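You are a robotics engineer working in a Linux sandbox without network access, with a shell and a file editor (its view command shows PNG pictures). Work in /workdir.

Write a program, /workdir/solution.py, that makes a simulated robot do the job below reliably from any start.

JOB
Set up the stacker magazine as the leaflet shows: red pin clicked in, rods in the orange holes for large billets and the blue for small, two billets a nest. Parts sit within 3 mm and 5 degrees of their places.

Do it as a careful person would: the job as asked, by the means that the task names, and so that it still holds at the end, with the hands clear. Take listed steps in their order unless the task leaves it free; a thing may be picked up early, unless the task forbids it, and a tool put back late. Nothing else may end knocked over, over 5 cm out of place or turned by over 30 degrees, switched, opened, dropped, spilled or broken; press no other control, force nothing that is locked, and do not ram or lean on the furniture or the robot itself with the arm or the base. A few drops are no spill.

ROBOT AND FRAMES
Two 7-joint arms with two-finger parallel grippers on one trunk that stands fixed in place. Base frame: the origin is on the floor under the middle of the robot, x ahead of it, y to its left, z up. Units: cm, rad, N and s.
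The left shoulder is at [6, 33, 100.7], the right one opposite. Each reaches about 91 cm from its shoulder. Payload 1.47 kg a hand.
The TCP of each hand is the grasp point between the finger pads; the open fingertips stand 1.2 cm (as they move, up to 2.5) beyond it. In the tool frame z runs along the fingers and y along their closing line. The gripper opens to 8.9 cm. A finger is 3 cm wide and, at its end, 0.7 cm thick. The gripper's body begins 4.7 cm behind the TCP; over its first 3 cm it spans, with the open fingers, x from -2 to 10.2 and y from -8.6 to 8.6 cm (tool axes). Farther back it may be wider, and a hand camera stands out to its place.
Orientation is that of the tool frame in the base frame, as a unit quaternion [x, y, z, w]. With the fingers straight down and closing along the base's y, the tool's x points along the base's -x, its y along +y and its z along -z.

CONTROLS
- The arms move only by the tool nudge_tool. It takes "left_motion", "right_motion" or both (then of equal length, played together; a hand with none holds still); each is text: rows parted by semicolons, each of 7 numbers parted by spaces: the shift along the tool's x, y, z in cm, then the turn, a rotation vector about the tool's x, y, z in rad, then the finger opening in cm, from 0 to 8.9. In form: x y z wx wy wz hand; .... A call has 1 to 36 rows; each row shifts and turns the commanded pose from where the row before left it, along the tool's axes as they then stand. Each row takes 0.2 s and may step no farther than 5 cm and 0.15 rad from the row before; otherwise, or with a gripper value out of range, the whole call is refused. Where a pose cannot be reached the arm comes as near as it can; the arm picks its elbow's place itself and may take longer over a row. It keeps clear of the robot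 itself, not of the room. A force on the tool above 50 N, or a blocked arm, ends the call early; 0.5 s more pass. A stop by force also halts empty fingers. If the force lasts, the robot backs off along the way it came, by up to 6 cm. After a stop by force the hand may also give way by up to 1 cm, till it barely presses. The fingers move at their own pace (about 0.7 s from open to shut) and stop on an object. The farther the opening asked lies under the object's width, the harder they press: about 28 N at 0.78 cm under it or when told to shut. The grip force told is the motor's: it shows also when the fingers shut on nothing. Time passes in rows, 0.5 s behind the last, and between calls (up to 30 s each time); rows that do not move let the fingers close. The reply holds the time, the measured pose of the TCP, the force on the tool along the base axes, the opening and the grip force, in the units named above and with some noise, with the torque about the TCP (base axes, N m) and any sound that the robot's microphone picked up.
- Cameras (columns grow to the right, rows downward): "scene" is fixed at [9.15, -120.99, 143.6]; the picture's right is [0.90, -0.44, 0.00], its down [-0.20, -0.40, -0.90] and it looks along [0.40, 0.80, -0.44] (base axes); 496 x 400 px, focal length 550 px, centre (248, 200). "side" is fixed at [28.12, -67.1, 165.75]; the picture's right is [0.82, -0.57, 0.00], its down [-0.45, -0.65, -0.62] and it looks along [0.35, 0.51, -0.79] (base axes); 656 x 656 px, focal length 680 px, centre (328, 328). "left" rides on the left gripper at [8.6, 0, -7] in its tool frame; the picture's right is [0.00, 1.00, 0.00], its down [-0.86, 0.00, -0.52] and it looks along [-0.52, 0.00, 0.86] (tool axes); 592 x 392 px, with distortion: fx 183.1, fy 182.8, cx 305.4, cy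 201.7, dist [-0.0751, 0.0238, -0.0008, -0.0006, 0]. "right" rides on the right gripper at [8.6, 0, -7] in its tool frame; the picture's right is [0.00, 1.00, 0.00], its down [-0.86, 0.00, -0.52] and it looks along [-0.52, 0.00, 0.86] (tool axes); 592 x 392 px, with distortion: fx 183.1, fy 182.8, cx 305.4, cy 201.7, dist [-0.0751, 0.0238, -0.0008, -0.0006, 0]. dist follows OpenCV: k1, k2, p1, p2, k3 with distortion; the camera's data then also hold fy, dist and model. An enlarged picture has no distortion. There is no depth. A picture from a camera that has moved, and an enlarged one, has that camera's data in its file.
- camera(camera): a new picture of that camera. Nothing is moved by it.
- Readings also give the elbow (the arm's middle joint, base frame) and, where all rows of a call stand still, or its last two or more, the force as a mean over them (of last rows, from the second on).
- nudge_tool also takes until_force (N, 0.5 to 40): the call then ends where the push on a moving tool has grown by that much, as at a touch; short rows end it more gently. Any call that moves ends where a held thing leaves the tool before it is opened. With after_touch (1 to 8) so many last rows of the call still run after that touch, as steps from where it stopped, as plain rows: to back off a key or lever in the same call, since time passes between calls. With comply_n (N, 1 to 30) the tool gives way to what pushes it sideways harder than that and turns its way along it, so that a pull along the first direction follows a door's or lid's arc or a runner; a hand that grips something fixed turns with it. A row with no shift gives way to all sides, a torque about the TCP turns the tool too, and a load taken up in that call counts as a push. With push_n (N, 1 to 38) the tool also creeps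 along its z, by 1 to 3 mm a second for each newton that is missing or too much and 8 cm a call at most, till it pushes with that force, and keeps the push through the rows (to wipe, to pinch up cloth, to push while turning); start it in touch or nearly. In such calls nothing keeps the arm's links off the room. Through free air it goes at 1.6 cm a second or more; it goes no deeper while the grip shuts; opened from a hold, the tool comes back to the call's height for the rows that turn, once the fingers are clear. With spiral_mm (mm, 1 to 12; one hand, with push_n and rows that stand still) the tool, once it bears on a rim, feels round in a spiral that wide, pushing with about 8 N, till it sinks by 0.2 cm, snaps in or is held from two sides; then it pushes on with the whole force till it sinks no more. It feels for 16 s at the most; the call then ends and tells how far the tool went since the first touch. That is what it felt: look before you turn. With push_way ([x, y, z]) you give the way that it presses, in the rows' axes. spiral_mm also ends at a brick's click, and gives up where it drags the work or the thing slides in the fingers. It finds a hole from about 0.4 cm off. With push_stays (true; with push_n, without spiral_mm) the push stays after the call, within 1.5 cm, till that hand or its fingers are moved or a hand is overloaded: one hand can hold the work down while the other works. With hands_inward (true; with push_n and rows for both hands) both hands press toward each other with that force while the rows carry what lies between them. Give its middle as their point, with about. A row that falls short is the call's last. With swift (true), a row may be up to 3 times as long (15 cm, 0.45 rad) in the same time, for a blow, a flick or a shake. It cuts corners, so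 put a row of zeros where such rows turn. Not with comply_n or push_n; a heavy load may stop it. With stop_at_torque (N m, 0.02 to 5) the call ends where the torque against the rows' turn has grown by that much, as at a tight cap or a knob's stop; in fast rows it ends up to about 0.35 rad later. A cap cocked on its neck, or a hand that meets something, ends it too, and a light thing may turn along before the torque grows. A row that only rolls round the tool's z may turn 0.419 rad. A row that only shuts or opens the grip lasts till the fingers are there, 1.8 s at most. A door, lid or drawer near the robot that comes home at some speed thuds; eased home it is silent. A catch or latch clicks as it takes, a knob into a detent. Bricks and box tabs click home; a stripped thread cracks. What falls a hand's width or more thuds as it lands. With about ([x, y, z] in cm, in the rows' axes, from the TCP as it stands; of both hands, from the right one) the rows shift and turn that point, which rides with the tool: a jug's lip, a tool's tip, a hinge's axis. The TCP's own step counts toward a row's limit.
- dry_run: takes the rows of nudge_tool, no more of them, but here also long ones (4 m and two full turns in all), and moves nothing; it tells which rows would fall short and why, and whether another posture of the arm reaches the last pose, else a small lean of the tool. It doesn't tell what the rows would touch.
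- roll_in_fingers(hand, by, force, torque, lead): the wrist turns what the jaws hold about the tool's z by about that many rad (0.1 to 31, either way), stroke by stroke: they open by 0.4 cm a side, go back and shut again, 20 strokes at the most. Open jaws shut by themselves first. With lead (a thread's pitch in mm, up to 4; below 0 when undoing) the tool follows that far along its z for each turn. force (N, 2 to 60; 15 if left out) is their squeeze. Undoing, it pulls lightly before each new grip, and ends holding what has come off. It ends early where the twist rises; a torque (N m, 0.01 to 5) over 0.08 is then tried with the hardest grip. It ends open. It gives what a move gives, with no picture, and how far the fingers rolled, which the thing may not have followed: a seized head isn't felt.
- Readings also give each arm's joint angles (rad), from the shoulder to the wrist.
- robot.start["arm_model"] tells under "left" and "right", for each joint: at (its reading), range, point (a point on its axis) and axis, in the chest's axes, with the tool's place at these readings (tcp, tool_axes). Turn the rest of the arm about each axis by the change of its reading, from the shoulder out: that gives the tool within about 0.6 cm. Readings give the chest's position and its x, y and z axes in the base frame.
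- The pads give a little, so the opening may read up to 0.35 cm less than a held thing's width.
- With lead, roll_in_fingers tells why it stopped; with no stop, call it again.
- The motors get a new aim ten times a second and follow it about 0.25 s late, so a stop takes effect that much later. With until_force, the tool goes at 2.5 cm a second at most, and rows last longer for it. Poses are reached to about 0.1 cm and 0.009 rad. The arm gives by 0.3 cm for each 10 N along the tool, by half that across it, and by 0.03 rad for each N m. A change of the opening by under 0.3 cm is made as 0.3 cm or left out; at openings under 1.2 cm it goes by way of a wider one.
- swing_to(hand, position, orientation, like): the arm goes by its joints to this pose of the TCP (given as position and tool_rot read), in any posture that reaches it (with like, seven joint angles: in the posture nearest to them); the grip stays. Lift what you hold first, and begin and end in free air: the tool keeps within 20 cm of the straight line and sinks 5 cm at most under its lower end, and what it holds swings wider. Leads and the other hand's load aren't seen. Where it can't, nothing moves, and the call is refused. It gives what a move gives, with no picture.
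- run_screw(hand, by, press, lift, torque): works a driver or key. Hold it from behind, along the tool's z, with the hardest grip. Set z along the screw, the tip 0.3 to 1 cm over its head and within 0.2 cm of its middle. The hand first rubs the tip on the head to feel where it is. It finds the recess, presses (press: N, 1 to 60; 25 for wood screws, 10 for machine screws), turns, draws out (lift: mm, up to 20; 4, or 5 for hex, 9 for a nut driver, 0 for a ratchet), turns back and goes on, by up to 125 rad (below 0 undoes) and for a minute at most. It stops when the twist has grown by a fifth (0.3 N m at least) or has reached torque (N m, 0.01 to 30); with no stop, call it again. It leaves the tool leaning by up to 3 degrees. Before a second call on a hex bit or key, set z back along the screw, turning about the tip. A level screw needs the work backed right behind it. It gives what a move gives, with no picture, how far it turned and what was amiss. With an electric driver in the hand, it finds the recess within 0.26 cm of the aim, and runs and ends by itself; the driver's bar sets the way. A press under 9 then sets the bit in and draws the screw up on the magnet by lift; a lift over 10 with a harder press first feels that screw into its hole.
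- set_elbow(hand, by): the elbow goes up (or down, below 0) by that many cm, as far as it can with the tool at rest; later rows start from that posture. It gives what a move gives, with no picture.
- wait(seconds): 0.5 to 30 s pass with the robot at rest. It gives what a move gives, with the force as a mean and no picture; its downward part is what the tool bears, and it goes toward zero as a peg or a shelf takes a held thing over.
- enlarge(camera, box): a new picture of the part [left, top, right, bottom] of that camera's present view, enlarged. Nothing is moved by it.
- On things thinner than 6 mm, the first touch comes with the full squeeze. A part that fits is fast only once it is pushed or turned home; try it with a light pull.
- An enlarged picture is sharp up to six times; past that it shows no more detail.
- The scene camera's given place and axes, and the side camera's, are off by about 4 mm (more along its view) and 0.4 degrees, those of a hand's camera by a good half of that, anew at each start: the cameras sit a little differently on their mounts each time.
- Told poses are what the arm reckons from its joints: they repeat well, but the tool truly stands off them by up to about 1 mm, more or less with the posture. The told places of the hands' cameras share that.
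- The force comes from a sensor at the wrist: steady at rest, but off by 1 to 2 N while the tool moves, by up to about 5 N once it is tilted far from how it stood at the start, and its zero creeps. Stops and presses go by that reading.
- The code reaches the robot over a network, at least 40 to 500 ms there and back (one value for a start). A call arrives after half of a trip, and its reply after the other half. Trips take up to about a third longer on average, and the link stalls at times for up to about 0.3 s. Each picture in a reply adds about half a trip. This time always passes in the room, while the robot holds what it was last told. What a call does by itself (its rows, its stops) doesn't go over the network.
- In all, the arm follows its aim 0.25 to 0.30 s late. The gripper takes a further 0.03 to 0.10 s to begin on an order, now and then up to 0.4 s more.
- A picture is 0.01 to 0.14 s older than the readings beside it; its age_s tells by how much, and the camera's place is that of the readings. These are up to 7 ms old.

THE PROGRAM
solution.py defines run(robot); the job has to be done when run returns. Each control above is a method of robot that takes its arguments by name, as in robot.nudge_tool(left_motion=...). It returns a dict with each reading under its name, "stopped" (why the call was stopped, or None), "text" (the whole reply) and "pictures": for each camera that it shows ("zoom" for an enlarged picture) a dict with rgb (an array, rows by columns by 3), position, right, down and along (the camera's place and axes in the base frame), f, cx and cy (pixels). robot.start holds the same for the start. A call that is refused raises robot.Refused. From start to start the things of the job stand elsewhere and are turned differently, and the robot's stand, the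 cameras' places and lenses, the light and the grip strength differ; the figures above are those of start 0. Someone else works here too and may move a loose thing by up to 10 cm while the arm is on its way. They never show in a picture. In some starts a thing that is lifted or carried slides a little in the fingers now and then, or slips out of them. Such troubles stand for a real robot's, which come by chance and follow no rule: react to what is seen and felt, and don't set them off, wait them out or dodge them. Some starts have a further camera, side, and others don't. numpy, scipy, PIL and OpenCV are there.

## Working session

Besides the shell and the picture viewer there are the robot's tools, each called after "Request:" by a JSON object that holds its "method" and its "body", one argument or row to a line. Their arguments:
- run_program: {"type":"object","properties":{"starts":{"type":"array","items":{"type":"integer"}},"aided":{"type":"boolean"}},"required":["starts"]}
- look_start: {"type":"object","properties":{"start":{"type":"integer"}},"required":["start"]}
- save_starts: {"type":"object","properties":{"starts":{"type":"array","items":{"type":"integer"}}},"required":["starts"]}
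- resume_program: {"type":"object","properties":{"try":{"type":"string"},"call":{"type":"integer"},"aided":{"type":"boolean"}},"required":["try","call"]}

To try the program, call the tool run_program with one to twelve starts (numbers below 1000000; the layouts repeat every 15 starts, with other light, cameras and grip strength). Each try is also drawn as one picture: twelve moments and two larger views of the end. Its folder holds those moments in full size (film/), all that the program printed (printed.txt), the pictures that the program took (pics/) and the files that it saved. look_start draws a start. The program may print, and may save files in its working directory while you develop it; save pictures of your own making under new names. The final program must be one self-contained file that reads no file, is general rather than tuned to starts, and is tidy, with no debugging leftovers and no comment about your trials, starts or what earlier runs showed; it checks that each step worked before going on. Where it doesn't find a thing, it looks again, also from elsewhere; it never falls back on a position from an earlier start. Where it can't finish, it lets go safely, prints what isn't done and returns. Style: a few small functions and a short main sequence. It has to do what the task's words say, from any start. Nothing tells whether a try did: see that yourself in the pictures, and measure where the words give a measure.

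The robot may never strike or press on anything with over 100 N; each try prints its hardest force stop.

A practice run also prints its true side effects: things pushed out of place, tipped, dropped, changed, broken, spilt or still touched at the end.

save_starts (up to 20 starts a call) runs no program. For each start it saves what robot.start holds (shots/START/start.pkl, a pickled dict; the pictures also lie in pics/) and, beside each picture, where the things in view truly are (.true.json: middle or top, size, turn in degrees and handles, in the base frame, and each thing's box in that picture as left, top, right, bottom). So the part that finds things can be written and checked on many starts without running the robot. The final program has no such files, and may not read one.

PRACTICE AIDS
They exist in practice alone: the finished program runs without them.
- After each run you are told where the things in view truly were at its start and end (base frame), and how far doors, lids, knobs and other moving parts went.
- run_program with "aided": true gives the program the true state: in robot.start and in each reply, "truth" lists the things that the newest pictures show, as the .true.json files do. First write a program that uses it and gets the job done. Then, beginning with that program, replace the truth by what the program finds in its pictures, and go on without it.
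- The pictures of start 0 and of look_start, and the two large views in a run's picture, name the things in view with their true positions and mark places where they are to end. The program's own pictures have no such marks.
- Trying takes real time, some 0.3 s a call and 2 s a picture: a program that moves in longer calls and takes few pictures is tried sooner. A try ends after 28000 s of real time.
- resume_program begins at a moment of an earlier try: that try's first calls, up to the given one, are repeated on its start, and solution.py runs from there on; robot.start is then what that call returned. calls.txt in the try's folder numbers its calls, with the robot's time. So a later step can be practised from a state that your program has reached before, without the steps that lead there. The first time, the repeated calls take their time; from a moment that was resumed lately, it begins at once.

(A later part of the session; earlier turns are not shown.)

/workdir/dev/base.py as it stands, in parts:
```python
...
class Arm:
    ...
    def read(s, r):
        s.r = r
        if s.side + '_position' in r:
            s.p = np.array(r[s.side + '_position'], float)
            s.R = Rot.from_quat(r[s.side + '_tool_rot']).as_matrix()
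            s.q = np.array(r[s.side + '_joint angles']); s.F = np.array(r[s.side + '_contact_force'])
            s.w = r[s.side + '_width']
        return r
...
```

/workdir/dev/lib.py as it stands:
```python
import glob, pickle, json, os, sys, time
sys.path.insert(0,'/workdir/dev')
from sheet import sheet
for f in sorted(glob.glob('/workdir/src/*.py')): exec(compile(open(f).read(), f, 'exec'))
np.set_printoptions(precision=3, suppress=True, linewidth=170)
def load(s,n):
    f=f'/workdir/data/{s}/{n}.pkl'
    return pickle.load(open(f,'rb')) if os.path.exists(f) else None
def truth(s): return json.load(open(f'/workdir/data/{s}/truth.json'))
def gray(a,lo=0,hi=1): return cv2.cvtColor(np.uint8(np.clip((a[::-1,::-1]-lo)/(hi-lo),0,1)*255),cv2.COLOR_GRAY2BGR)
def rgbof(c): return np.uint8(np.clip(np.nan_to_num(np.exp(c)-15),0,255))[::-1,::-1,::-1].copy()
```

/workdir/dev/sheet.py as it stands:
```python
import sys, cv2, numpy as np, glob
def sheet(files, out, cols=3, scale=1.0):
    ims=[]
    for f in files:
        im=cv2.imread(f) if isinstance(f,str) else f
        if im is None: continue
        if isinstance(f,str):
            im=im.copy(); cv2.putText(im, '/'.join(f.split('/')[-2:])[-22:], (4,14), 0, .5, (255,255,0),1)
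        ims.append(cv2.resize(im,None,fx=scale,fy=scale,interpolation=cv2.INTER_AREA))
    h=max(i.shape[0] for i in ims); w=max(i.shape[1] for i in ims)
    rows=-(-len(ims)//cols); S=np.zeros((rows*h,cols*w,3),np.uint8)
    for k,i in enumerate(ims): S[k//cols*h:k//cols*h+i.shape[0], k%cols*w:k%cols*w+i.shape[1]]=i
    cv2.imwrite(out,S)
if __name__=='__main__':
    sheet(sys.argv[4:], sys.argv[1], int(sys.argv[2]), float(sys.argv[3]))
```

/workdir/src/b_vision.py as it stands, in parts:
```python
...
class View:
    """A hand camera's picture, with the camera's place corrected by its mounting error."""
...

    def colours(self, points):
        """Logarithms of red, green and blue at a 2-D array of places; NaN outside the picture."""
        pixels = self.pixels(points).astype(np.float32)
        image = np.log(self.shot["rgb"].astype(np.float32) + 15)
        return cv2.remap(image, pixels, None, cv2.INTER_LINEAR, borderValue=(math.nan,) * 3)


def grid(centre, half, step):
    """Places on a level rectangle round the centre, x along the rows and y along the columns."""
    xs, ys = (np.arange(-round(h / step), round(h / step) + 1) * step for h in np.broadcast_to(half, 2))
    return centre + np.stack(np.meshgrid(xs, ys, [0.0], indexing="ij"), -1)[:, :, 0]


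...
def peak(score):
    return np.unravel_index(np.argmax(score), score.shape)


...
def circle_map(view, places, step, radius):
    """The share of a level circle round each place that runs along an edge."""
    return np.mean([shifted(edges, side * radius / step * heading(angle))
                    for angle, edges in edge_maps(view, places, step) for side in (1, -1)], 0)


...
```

View /workdir/tmp/a.png

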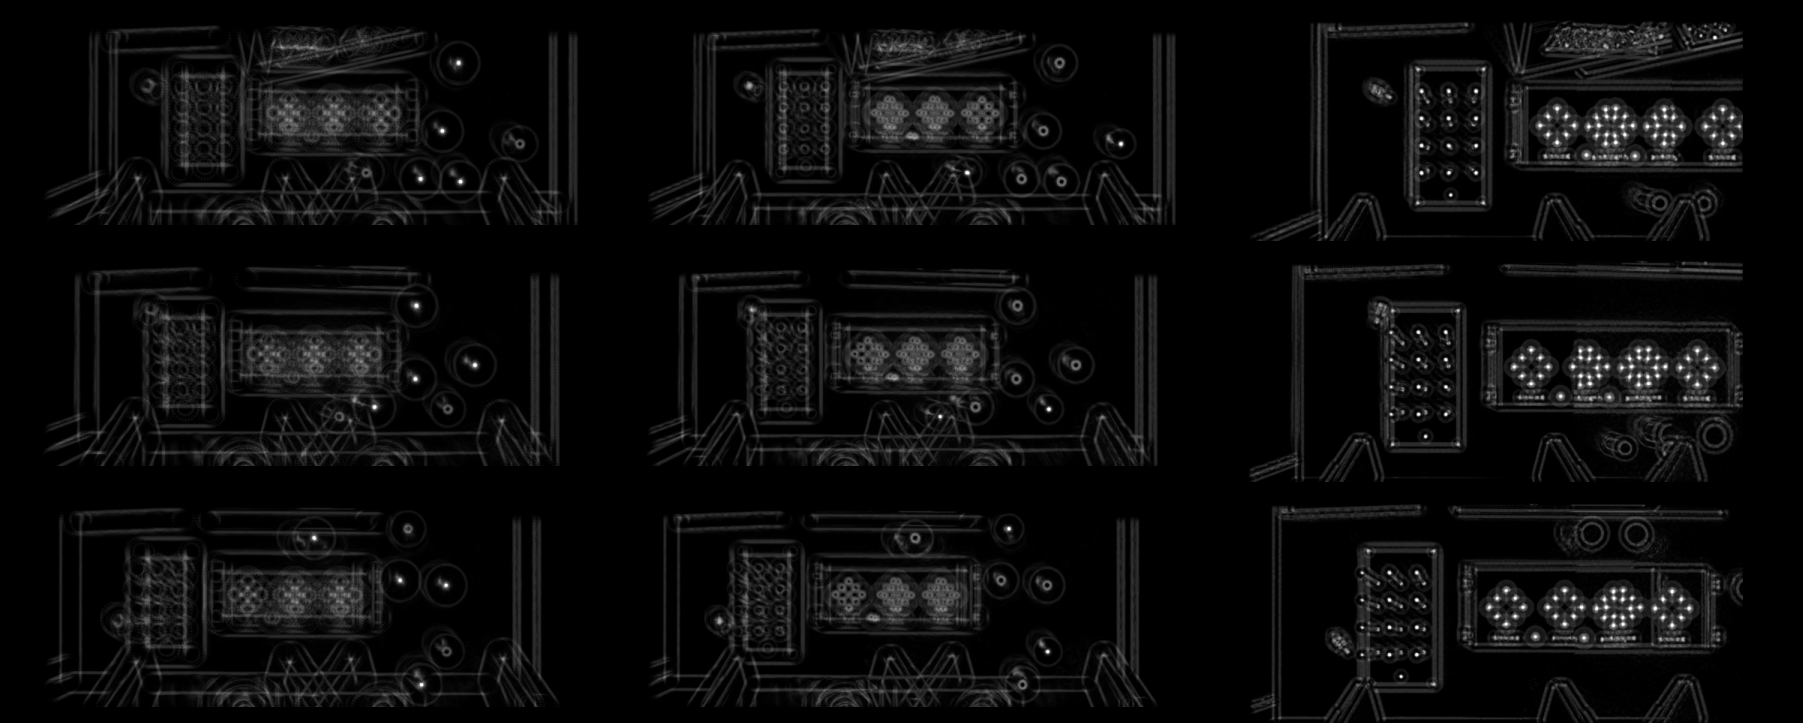

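```bash
cd /workdir; cat > src/a_head.py <<'E'
"""Sets up the stacker magazine: the red pin, four guide rods a nest, then two layers of billets."""
import math
from dataclasses import dataclass, replace

import cv2
import numpy as np
from scipy.ndimage import median_filter
from scipy.optimize import least_squares
from scipy.spatial.transform import Rotation

DEG = math.pi / 180
UP = np.array([0.0, 0.0, 1.0])

# Sizes of the fixtures in cm; points on them are counted from their middles.
PLATE_SIZE, RACK_SIZE = (16.0, 35.7, 3.2), (28.0, 14.3, 2.5)
NESTS = np.array([(0, 11.44), (0, 0), (0, -11.44)])
ORANGE = 3.3 * np.array([(1, 0), (0, 1), (0, -1), (-1, 0)])
BLUE = 2.5 * math.sqrt(0.5) * np.array([(1, 1), (1, -1), (-1, 1), (-1, -1)])
RINGS = [(nest + hole, warmth) for nest in NESTS for holes, warmth in ((ORANGE, 1), (BLUE, -1)) for hole in holes]
RED_HOLE, LABEL = (-5.75, 5.72), (-6.1, 0.0)
TABS = [(x, y) for x in (-5.0, 5.0) for y in (-19.2, 19.2)]
RACK_HOLES = [(4.6 * i, 4.6 * j) for i in (-1.5, -0.5, 0.5, 1.5) for j in (-1, 0, 1)]
HOLE_DEPTH, RACK_DEPTH, PIN_SHAFT = 2.0, 2.1, 1.6
# The pin's red head and collar, as (distance from the head's end, radius).
PIN_OUTLINE = [[(0, 0.95), (0.3, 1.2), (1.75, 1.2), (2.0, 1.0)], [(2.0, 0.85), (2.8, 0.85)]]


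@dataclass(frozen=True)
class Kind:
    """A sort of cylindrical part; grip is how far below its top the pads take it."""
    name: str
    radius: float
    length: float
    grip: float
    count: int


PIN = Kind("pin", 1.2, 4.4, 0.3, 1)
ROD = Kind("rod", 0.6, 9.0, 1.5, 12)
LARGE = Kind("large billet", 2.6, 4.0, 0.7, 4)
SMALL = Kind("small billet", 1.8, 4.0, 0.7, 2)


@dataclass(eq=False)
class Part:
    """A part, or a place for one: the middle of its top (the pin's head) and the way from foot to top."""
    kind: Kind
    top: np.ndarray
    axis: np.ndarray

    @property
    def lying(self):
        return abs(self.axis[2]) < 0.7

    @property
    def middle(self):
        return self.top - self.axis * self.kind.length / 2

    @property
    def bearing(self):
        return math.atan2(self.axis[1], self.axis[0])

    @property
    def half_height(self):
        return self.kind.radius if self.lying else self.kind.length / 2


class Trouble(Exception):
    """A step that did not work."""


def heading(yaw):
    return np.stack([np.cos(yaw), np.sin(yaw), np.zeros_like(yaw)], -1)


def turned(points, yaw):
    return np.asarray(points) @ [[math.cos(yaw), math.sin(yaw)], [-math.sin(yaw), math.cos(yaw)]]


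def on(pose, point, height=0.0):
    """The place in the base frame of a point on a fixture whose top has the pose (x, y, z, yaw)."""
    return np.append(pose[:2] + turned(point, pose[3]), pose[2] + height)


def apart(a, b):
    return math.dist(a[:2], b[:2])

E
cat > src/c_world.py <<'E'

# ---------------------------------------------------------------- the bench

class Bench:
    """What is known to be on the bench."""

    def __init__(self, plate):
        self.plate, self.rack = plate, None
        self.height = plate[2] - PLATE_SIZE[2]
        self.leaflet = (np.zeros(1), np.full(1, 1e3))
        self.loose, self.placed = [], []

    def fixtures(self):
        """Upright blocks, as (x, y, top, yaw, half length, half width, radius of the corners)."""
        blocks = [(*pose, size[0] / 2, size[1] / 2, 0) for pose, size in
                  ((self.plate, PLATE_SIZE), (self.rack, RACK_SIZE)) if pose is not None]
        return blocks + [(*on(self.plate, tab, 0.7 - PLATE_SIZE[2]), self.plate[3], 1.2, 1.4, 0) for tab in TABS]

    def blocks(self, without=None):
        blocks = self.fixtures()
        for part in self.loose + self.placed:
            if part is not without:
                shape = (part.kind.length / 2, part.kind.radius, 0) if part.lying else (0, 0, part.kind.radius)
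                blocks.append((*(part.middle + part.half_height * UP), part.bearing, *shape))
        return blocks

    def clearance(self, points, blocks):
        """How far each point is from the blocks and from the leaflet, which leans back from its foot."""
        x, y, z = np.moveaxis(points, -1, 0)
        room = np.interp(y, *self.leaflet) + (z - self.height) * math.tan(20 * DEG) - x - 0.5
        for bx, by, top, yaw, length, width, radius in blocks:
            c, s = math.cos(yaw), math.sin(yaw)
            along, across = np.abs((x - bx) * c + (y - by) * s) - length, np.abs((y - by) * c - (x - bx) * s) - width
            aside = np.hypot(np.maximum(along, 0), np.maximum(across, 0)) + np.minimum(np.maximum(along, across), 0)
            room = np.minimum(room, np.maximum(aside - radius, z - top))
        return room

    def floor(self, place):
        """The height of the bench, plate or rack at a place."""
        tops = [block[2] for block in self.fixtures()[:2]
                if self.clearance(np.array([*place[:2], self.height]), [block]) < 0]
        return max(tops, default=self.height)

    def hidden(self, view, places):
        """Which of some places lie behind the plate, the rack or the leaflet."""
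        behind = np.zeros(places.shape[:-1], bool)
        for block in self.fixtures()[:2]:
            if block[2] > places[..., 2].max():
                behind |= self.clearance(view.towards(places, block[2] - 0.01), [block]) < 0
        return behind


def leaflet_foot(views, bench):
    """For each y, the x at which the white leaflet behind the plate begins."""
    places = grid(on(bench.plate, (22, 0), -PLATE_SIZE[2]), (14, 45), 0.5)
    white = np.zeros(places.shape[:2], np.uint8)
    for view in views:
        plain = np.nanmedian(view.colours(grid(view.origin * (1, 1, 0) + bench.height * UP, 18, 1)).min(-1))
        white |= view.colours(places).min(-1) > plain + 0.6
    _, labels, stats, _ = cv2.connectedComponentsWithStats(white)
    behind_plate = np.bincount(labels[:, 60:-60].ravel(), minlength=len(stats))
    behind_plate[0] = 0
    white = (labels == behind_plate.argmax()) & (behind_plate.max() > 50)
    foot = np.where(white.any(0), places[white.argmax(0), 0, 0], 1e3)
    return places[0, :, 1], median_filter(foot, 25)


def redness(colours):
    return np.clip((colours[..., 0] - colours[..., 1] - 0.62) / 0.15, -1, 1)


def pin_shadow(view, pin, centre, step, size):
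    """The red of the pin as the view would show it on a level grid round the centre."""
    side = np.cross(pin.axis, UP) if pin.lying else np.array([1.0, 0, 0])
    circle = heading(np.arange(24) * 15 * DEG)[:, :2] @ [side, np.cross(pin.axis, side)]
    image = np.zeros((2 * size + 1,) * 2, np.uint8)
    for piece in PIN_OUTLINE:
        points = np.concatenate([pin.top - depth * pin.axis + radius * circle for depth, radius in piece])
        cells = (view.towards(points, centre[2]) - centre)[:, 1::-1] / step + size
        cv2.fillConvexPoly(image, cv2.convexHull(np.int32(cells * 16)), 1, shift=4)
    return image.astype(np.float32)


def fit_pin(view, bench, guess):
    """The pin, lying or on its head, that best fits the red near the guess, and their overlap (0 to 1)."""
    step, size = 0.05, 55
    centre = np.array([*guess[:2], bench.floor(guess) + PIN.radius])
    places = grid(centre, 4.5, step)
    ring = np.linalg.norm(view.towards(places, bench.plate[2]) - on(bench.plate, RED_HOLE), axis=-1) < 1.3
    red = np.float32(np.nan_to_num(redness(view.colours(places))) * ~(ring | bench.hidden(view, places)))
    poses = [(centre + 1.3 * axis, axis) for axis in heading(np.arange(0, 360, 3) * DEG)]
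    found = []
    for top, axis in poses + [(centre - PIN.radius * UP, -UP)]:
        shadow = pin_shadow(view, Part(PIN, top, axis), centre, step, size)
        score = cv2.matchTemplate(red, shadow, cv2.TM_CCORR)
        shift = places[size:-size, size:-size][peak(score)] - centre
        found.append((score.max(), Part(PIN, top + shift, axis)))
    score, pin = max(found, key=lambda item: item[0])
    return pin, score / max(np.sum(red > 0), 4.5 / step ** 2)


def pins_in(view, bench):
    """The red patches of a view that could be the pin, as (overlap, pin)."""
    places = grid(on(bench.plate, (0, 0), PIN.radius - PLATE_SIZE[2]), (35, 75), 0.2)
    red = (redness(view.colours(places)) > 0) & (bench.clearance(places, []) > 0)
    _, labels, stats, _ = cv2.connectedComponentsWithStats(np.uint8(red))
    patches = [places[labels == n].mean(0) for n, area in enumerate(stats[:, 4] * 0.2 ** 2) if 2.5 < area < 20]
    return [fit_pin(view, bench, view.towards(patch, bench.floor(patch) + PIN.radius))[::-1] for patch in patches]

E
python - <<'E'
s=open('/workdir/src/b_vision.py').read()
s=s.replace('''    def colours(self, points):''','''    def towards(self, points, height):
        """Where the lines of sight to some places pass that height."""
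        rays = points - self.origin
        return self.origin + rays * (height - self.origin[2]) / rays[..., 2:]

    def colours(self, points):''')
open('/workdir/src/b_vision.py','w').write(s)
E
cat > dev/t5.py <<'E'
from lib import *
cals=pickle.load(open('tmp/cals.pkl','rb'))
ims=[]; lf=[]; W={}
for s in range(15,30):
    T=truth(s); t0=time.time()
    plate=cals[s,'R'][1].copy(); plate[2]=77.22
    b=Bench(plate); b.rack=np.array([70,np.mean([t['centre'][1] for t in T if 'rod' in t['name']]),76.5,0])
    views=[View(load(s,'S'+n),cals[s,n][0]) for n in 'RL']
    b.leaflet=leaflet_foot(views,b)
    pl=grid(np.array([85,plate[1],74.]),(15,45),.2); im=np.maximum(*[rgbof(v.colours(pl)) for v in views])
    for y,x in zip(*b.leaflet): cv2.circle(im,(int((plate[1]+45-y)/.2),int((100-x)/.2)),1,(0,0,255),-1)
    lf.append(im)
    print(s,end=' '); best=None
    for n in 'SR SL K0 K1 K2 L0 L2 R0'.split():
        if not load(s,n): continue
        v=View(load(s,n),cals[s,'R' if 'R' in n else 'L'][0])
        for sc,p in pins_in(v,b):
            if sc>0.4: print(n,'%.2f'%sc,p.top[:2].round(2),'%.0f'%(p.bearing/DEG) if p.lying else 'up',end=' | ')
            if sc>0.5 and (best is None or np.linalg.norm(v.origin-p.top)<best[0]): best=(np.linalg.norm(v.origin-p.top),v,p)
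    print('%.1fs'%(time.time()-t0))
    _,v,p=best; c=p.middle; pl=grid(c,4,.03); im=rgbof(v.colours(pl)); sh=np.uint8(pin_shadow(v,p,c,.03,133)[::-1,::-1])
    cv2.drawContours(im,cv2.findContours(sh,0,1)[0],-1,(0,255,0),1)
    tip=(v.towards(p.top-4.4*p.axis,c[2])-c)/.03; cv2.circle(im,(int(133-tip[1]),int(133-tip[0])),2,(0,255,255),-1)
    ims.append(im); W[s]=dict(plate=plate,rack=b.rack,leaflet=b.leaflet,pin=(p.top,p.axis))
    st=.15; pl=grid(np.array([72,0,78.]),(28,75),st); W[s]['billets']=[]
    for k in (LARGE,SMALL):
        M=np.max([circle_map(v,pl,st,k.radius-.03) for v in views],0)
        for i in range(k.count):
            q=pl[peak(M)]; W[s]['billets'].append((k.name,q)); M[np.linalg.norm(pl-q,axis=-1)<3]=0
pickle.dump(W,open('tmp/worlds.pkl','wb'))
sheet(ims,'tmp/a.png',5); sheet(lf,'tmp/b.png',3)
E
python dev/t5.py
```

```text
15 SL 0.86 [79.48 39.09] up | K0 0.87 [80.05 40.06] 63 | K1 0.90 [79.98 40.16] 63 | 1.6s
16 SL 0.93 [75.6  33.36] -135 | K0 0.95 [75.58 33.44] -135 | K1 0.94 [75.58 33.39] -135 | 1.6s
17 SR 0.75 [61.2   0.95] up | SL 0.56 [61.07  1.  ] up | K0 0.58 [60.39 -0.32] -108 | K2 0.71 [60.71  2.17] 108 | L0 0.78 [60.85  2.28] 102 | L2 0.83 [60.76  2.21] 108 | R0 0.81 [60.97  2.18] 102 | 1.8s
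18 SR 0.92 [57.03 -1.06] -108 | SL 0.70 [57.4  -0.04] up | K0 0.52 [57.11 -1.04] -108 | K2 0.90 [57.07 -1.15] -108 | L0 0.94 [57.32 -1.19] -105 | 2.0s
19 SL 0.61 [48.07 13.03] -174 | K2 0.75 [48.19 12.98] -177 | 1.5s
20 SL 0.86 [85.27 37.71] -21 | K0 0.88 [85.31 37.75] -21 | 1.3s
21 SL 0.68 [71.41 43.04] 150 | K0 0.75 [71.47 43.2 ] 147 | K1 0.75 [71.52 43.19] 147 | 1.5s
22 SL 0.86 [62.53 14.94] -96 | K2 0.62 [62.48 14.79] -96 | L0 0.95 [62.62 15.  ] -96 | L2 0.93 [62.59 14.94] -96 | R0 0.89 [62.61 14.61] -96 | 1.5s
23 SR 0.93 [54.12  9.61] -93 | SL 0.81 [54.   10.82] up | 1.1s
24 SL 0.88 [71.56 34.08] -51 | K0 0.92 [71.56 34.09] -51 | K1 0.79 [71.63 34.11] -51 | 1.3s
25 SL 0.78 [79.16 33.22] -48 | K0 0.84 [79.19 33.28] -48 | K1 0.77 [79.21 33.18] -48 | 1.4s
26 SR 0.60 [63.42 10.64] -90 | SL 0.89 [62.56 11.66] 165 | K0 0.90 [62.54 11.71] 165 | K1 0.92 [62.57 11.6 ] 168 | K2 0.94 [62.51 11.55] 168 | L2 0.94 [62.59 11.5 ] 168 | R0 0.70 [62.48 11.63] 168 | 2.0s
27 SL 0.89 [66.2  47.84] 42 | SL 0.51 [94.68 59.08] 18 | K0 0.93 [66.18 47.93] 42 | K1 0.93 [66.16 47.93] 42 | 1.5s
28 SL 0.78 [76.28 31.52] -36 | K0 0.87 [76.28 31.56] -36 | K1 0.83 [76.25 31.49] -39 | 1.4s
29 SL 0.90 [53.71 31.4 ] -105 | K0 0.84 [53.72 31.38] -105 | K1 0.78 [54.15 32.52] up | K2 0.93 [53.8  31.33] -102 | 1.4s
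```

View /workdir/tmp/a.png

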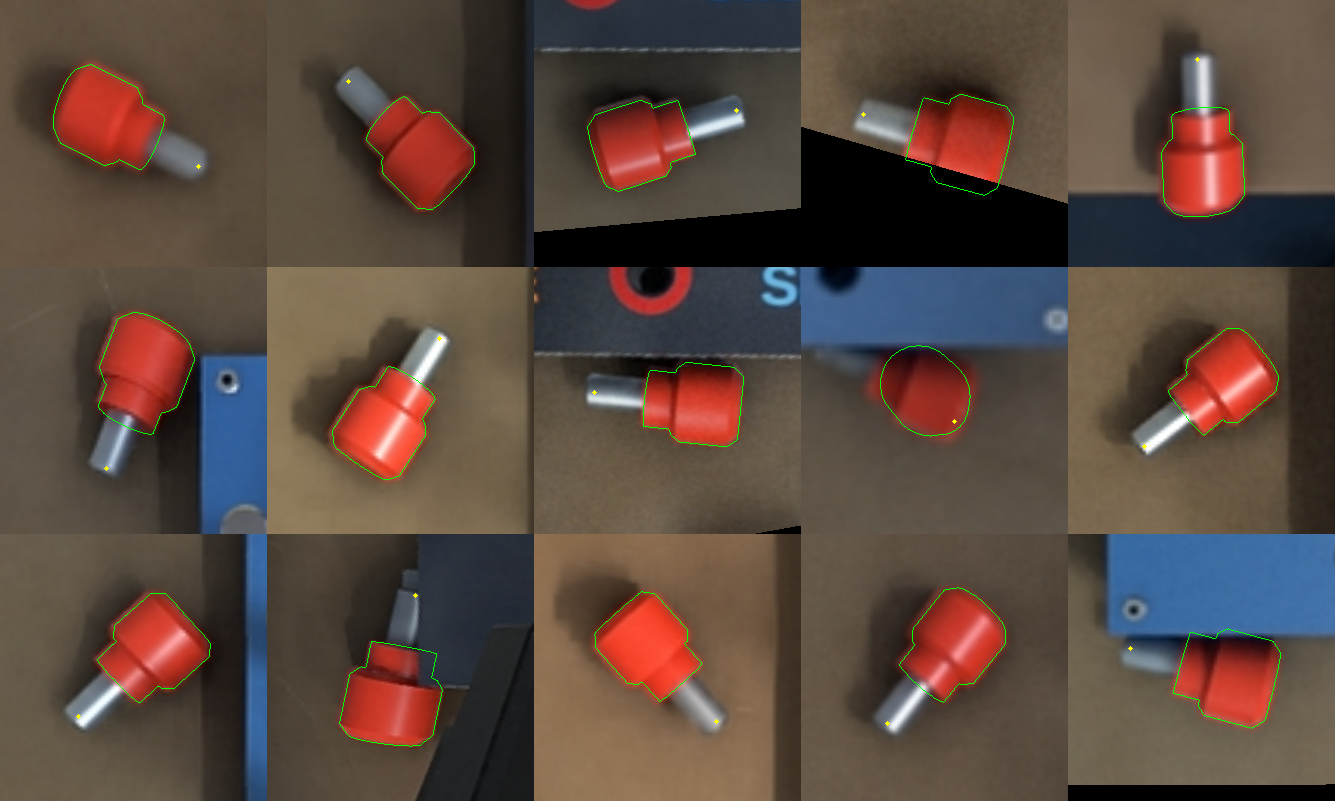

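View /workdir/tmp/b.png

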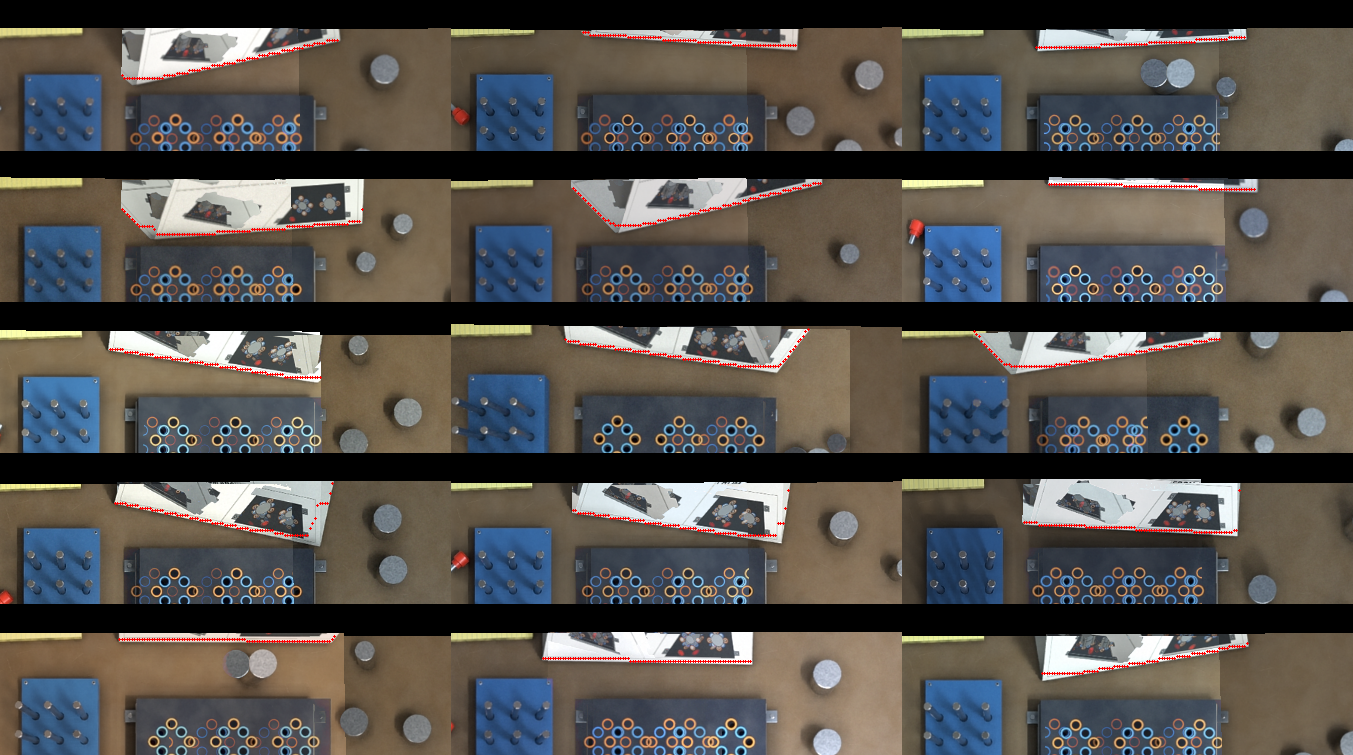

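```bash
cd /workdir; python - <<'E'
s=open('/workdir/src/c_world.py').read()
a=s.index('def redness'); b=s.index('def pins_in')
s=s[:a]+'''def redness(colours):
    """Red less green, for its brightness: about 0.1 on the bench and 0.6 on the pin."""
    return np.nan_to_num(np.tanh((colours[..., 0] - colours[..., 1]) / 2))


def pin_shadow(view, pin, centre, step, size):
    """The pin as the view would show it on a level grid round the centre: masks of its red and its grey."""
    side = np.cross(pin.axis, UP) if pin.lying else np.array([1.0, 0, 0])
    circle = heading(np.arange(24) * 15 * DEG)[:, :2] @ [side, np.cross(pin.axis, side)]
    image = np.zeros((2 * size + 1,) * 2, np.uint8)
    for paint, outline in PIN_OUTLINE[::1 if (view.origin - pin.middle) @ pin.axis < 0 else -1]:
        points = np.concatenate([pin.top - depth * pin.axis + radius * circle for depth, radius in outline])
        cells = (view.towards(points, centre[2]) - centre)[:, 1::-1] / step + size
        cv2.fillConvexPoly(image, cv2.convexHull(np.int32(cells * 16)), paint, shift=4)
    return np.float32(np.dstack([image == 1, image == 2]))


def fit_pin(view, bench, guess):
    """The pin, lying or on its head, that best fits the colours near the guess: overlap (0 to 1) and pin."""
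    step, size = 0.05, 75
    centre = np.array([*guess[:2], bench.floor(guess) + PIN.radius])
    places = grid(centre, 5.5, step)
    colours = view.colours(places)
    ring = np.linalg.norm(view.towards(places, bench.plate[2]) - on(bench.plate, RED_HOLE), axis=-1) < 1.3
    shown = ~(ring | bench.hidden(view, places) | np.isnan(colours[..., 0]))
    red = np.clip((redness(colours) - 0.27) / 0.08, -1, 1) * shown
    coolness = np.nan_to_num(colours[..., 2] - colours[..., 0])
    grey = np.clip((coolness - np.median(coolness[shown]) - 0.12) / 0.1, -1, 1) * shown
    poses = [(centre + 1.3 * axis, axis) for axis in heading(np.arange(0, 360, 3) * DEG)]
    found = []
    for top, axis in poses + [(centre - PIN.radius * UP, -UP)]:
        shadow = pin_shadow(view, Part(PIN, top, axis), centre, step, size)
        score = cv2.matchTemplate(np.float32(np.dstack([red, 0.6 * grey])), shadow, cv2.TM_CCORR)
        shift = places[size:-size, size:-size][peak(score)] - centre
        found.append((score.max(), Part(PIN, top + shift, axis)))
    score, pin = max(found, key=lambda item: item[0])
    return score / (max(np.sum(red > 0), 4.5 / step ** 2) + 1 / step ** 2), pin


'''+s[b:]
s=s.replace("(redness(view.colours(places)) > 0) &","(redness(view.colours(places)) > 0.3) &").replace("PIN.radius))[::-1] for","PIN.radius)) for").replace("plain + 0.6","plain + 0.45")
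open('/workdir/src/c_world.py','w').write(s)
s=open('/workdir/src/a_head.py').read()
s=s.replace('''# The pin's red head and collar, as (distance from the head's end, radius).
PIN_OUTLINE = [[(0, 0.95), (0.3, 1.2), (1.75, 1.2), (2.0, 1.0)], [(2.0, 0.85), (2.8, 0.85)]]''','''# The pin's head, collar and shaft: paint (1 red, 2 grey) and outline as (distance from the head's end, radius).
PIN_OUTLINE = [(1, [(0, 0.95), (0.3, 1.2), (1.75, 1.2), (2.0, 1.0)]), (1, [(2.0, 0.85), (2.8, 0.85)]),
               (2, [(2.8, 0.5), (4.6, 0.5)])]''').replace('1.2, 4.4, 0.3','1.2, 4.6, 0.3').replace("2.0, 2.1, 1.6","2.0, 2.1, 1.8")
open('/workdir/src/a_head.py','w').write(s)
s=open('/workdir/dev/t5.py').read()
s=s.replace("sh=np.uint8(pin_shadow(v,p,c,.03,133)[::-1,::-1])","sh=np.uint8(pin_shadow(v,p,c,.03,133).max(-1)[::-1,::-1])").replace("4.4*","4.6*").replace("sc>0.4","sc>0.3")
open('/workdir/dev/t5.py','w').write(s)
E
python dev/t5.py
```

```text
15 SL 0.87 [79.97 40.05] 63 | SL 0.33 [95.08 47.83] -51 | K0 0.90 [80.   40.01] 63 | K1 0.92 [79.98 40.11] 63 | 3.9s
16 SL 0.90 [75.6  33.36] -135 | K0 0.93 [75.58 33.39] -135 | K1 0.92 [75.58 33.39] -135 | 4.0s
17 SR 0.91 [60.84  2.14] 108 | SL 0.71 [60.72  2.14] 108 | K0 0.49 [60.79  2.2 ] 108 | K2 0.81 [60.71  2.17] 108 | L0 0.88 [60.72  2.24] 108 | L2 0.90 [60.76  2.21] 108 | R0 0.92 [60.84  2.15] 108 | 4.3s
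18 SR 0.88 [57.1  -1.08] -105 | SL 0.77 [57.05 -1.12] -108 | SL 0.40 [91.89 48.22] -162 | K0 0.75 [57.06 -1.09] -108 | K2 0.93 [57.07 -1.1 ] -108 | L0 0.96 [57.32 -1.19] -105 | 4.4s
19 SL 0.72 [48.08 13.17] 180 | SL 0.33 [94.61 47.78] -51 | K2 0.84 [48.19 12.98] -177 | 3.6s
20 SL 0.92 [85.27 37.76] -21 | SL 0.31 [95.09 52.93] -48 | K0 0.94 [85.31 37.75] -21 | 2.8s
21 SL 0.80 [71.41 43.04] 150 | SL 0.35 [94.98 52.55] -54 | K0 0.85 [71.52 43.2 ] 147 | K1 0.80 [71.52 43.19] 147 | 3.4s
22 SL 0.91 [62.47 15.  ] -99 | K2 0.84 [62.46 14.85] -99 | L0 0.96 [62.62 15.05] -96 | L2 0.94 [62.64 14.99] -96 | R0 0.93 [62.61 14.61] -96 | 3.8s
23 SR 0.81 [54.12  9.56] -93 | SL 0.85 [53.57  9.78] -114 | SL 0.36 [93.24 37.88] -84 | 2.6s
24 SL 0.89 [71.51 34.03] -54 | SL 0.36 [91.79 48.29] -162 | K0 0.92 [71.5  34.04] -54 | K1 0.85 [71.52 34.06] -54 | 3.1s
25 SL 0.82 [79.16 33.27] -48 | K0 0.87 [79.14 33.28] -48 | K1 0.87 [79.16 33.23] -48 | 3.4s
26 SR 0.63 [62.39 11.64] 171 | SL 0.91 [62.56 11.61] 165 | K0 0.95 [62.58 11.59] 168 | K1 0.97 [62.64 11.67] 165 | K2 0.94 [62.56 11.55] 168 | L2 0.93 [62.59 11.5 ] 168 | R0 0.82 [62.47 11.56] 171 | 4.7s
27 SL 0.89 [66.24 47.74] 39 | SL 0.44 [94.96 57.76] -45 | K0 0.93 [66.12 47.87] 42 | K1 0.92 [66.16 47.93] 42 | 3.4s
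28 SL 0.82 [76.24 31.46] -39 | SL 0.35 [92.09 43.53] -162 | K0 0.89 [76.24 31.5 ] -39 | K1 0.88 [76.25 31.49] -39 | 3.1s
29 SL 0.92 [53.71 31.45] -105 | K0 0.89 [53.72 31.38] -105 | K1 0.90 [53.7  31.49] -108 | K2 0.93 [53.73 31.35] -105 | 3.2s
```

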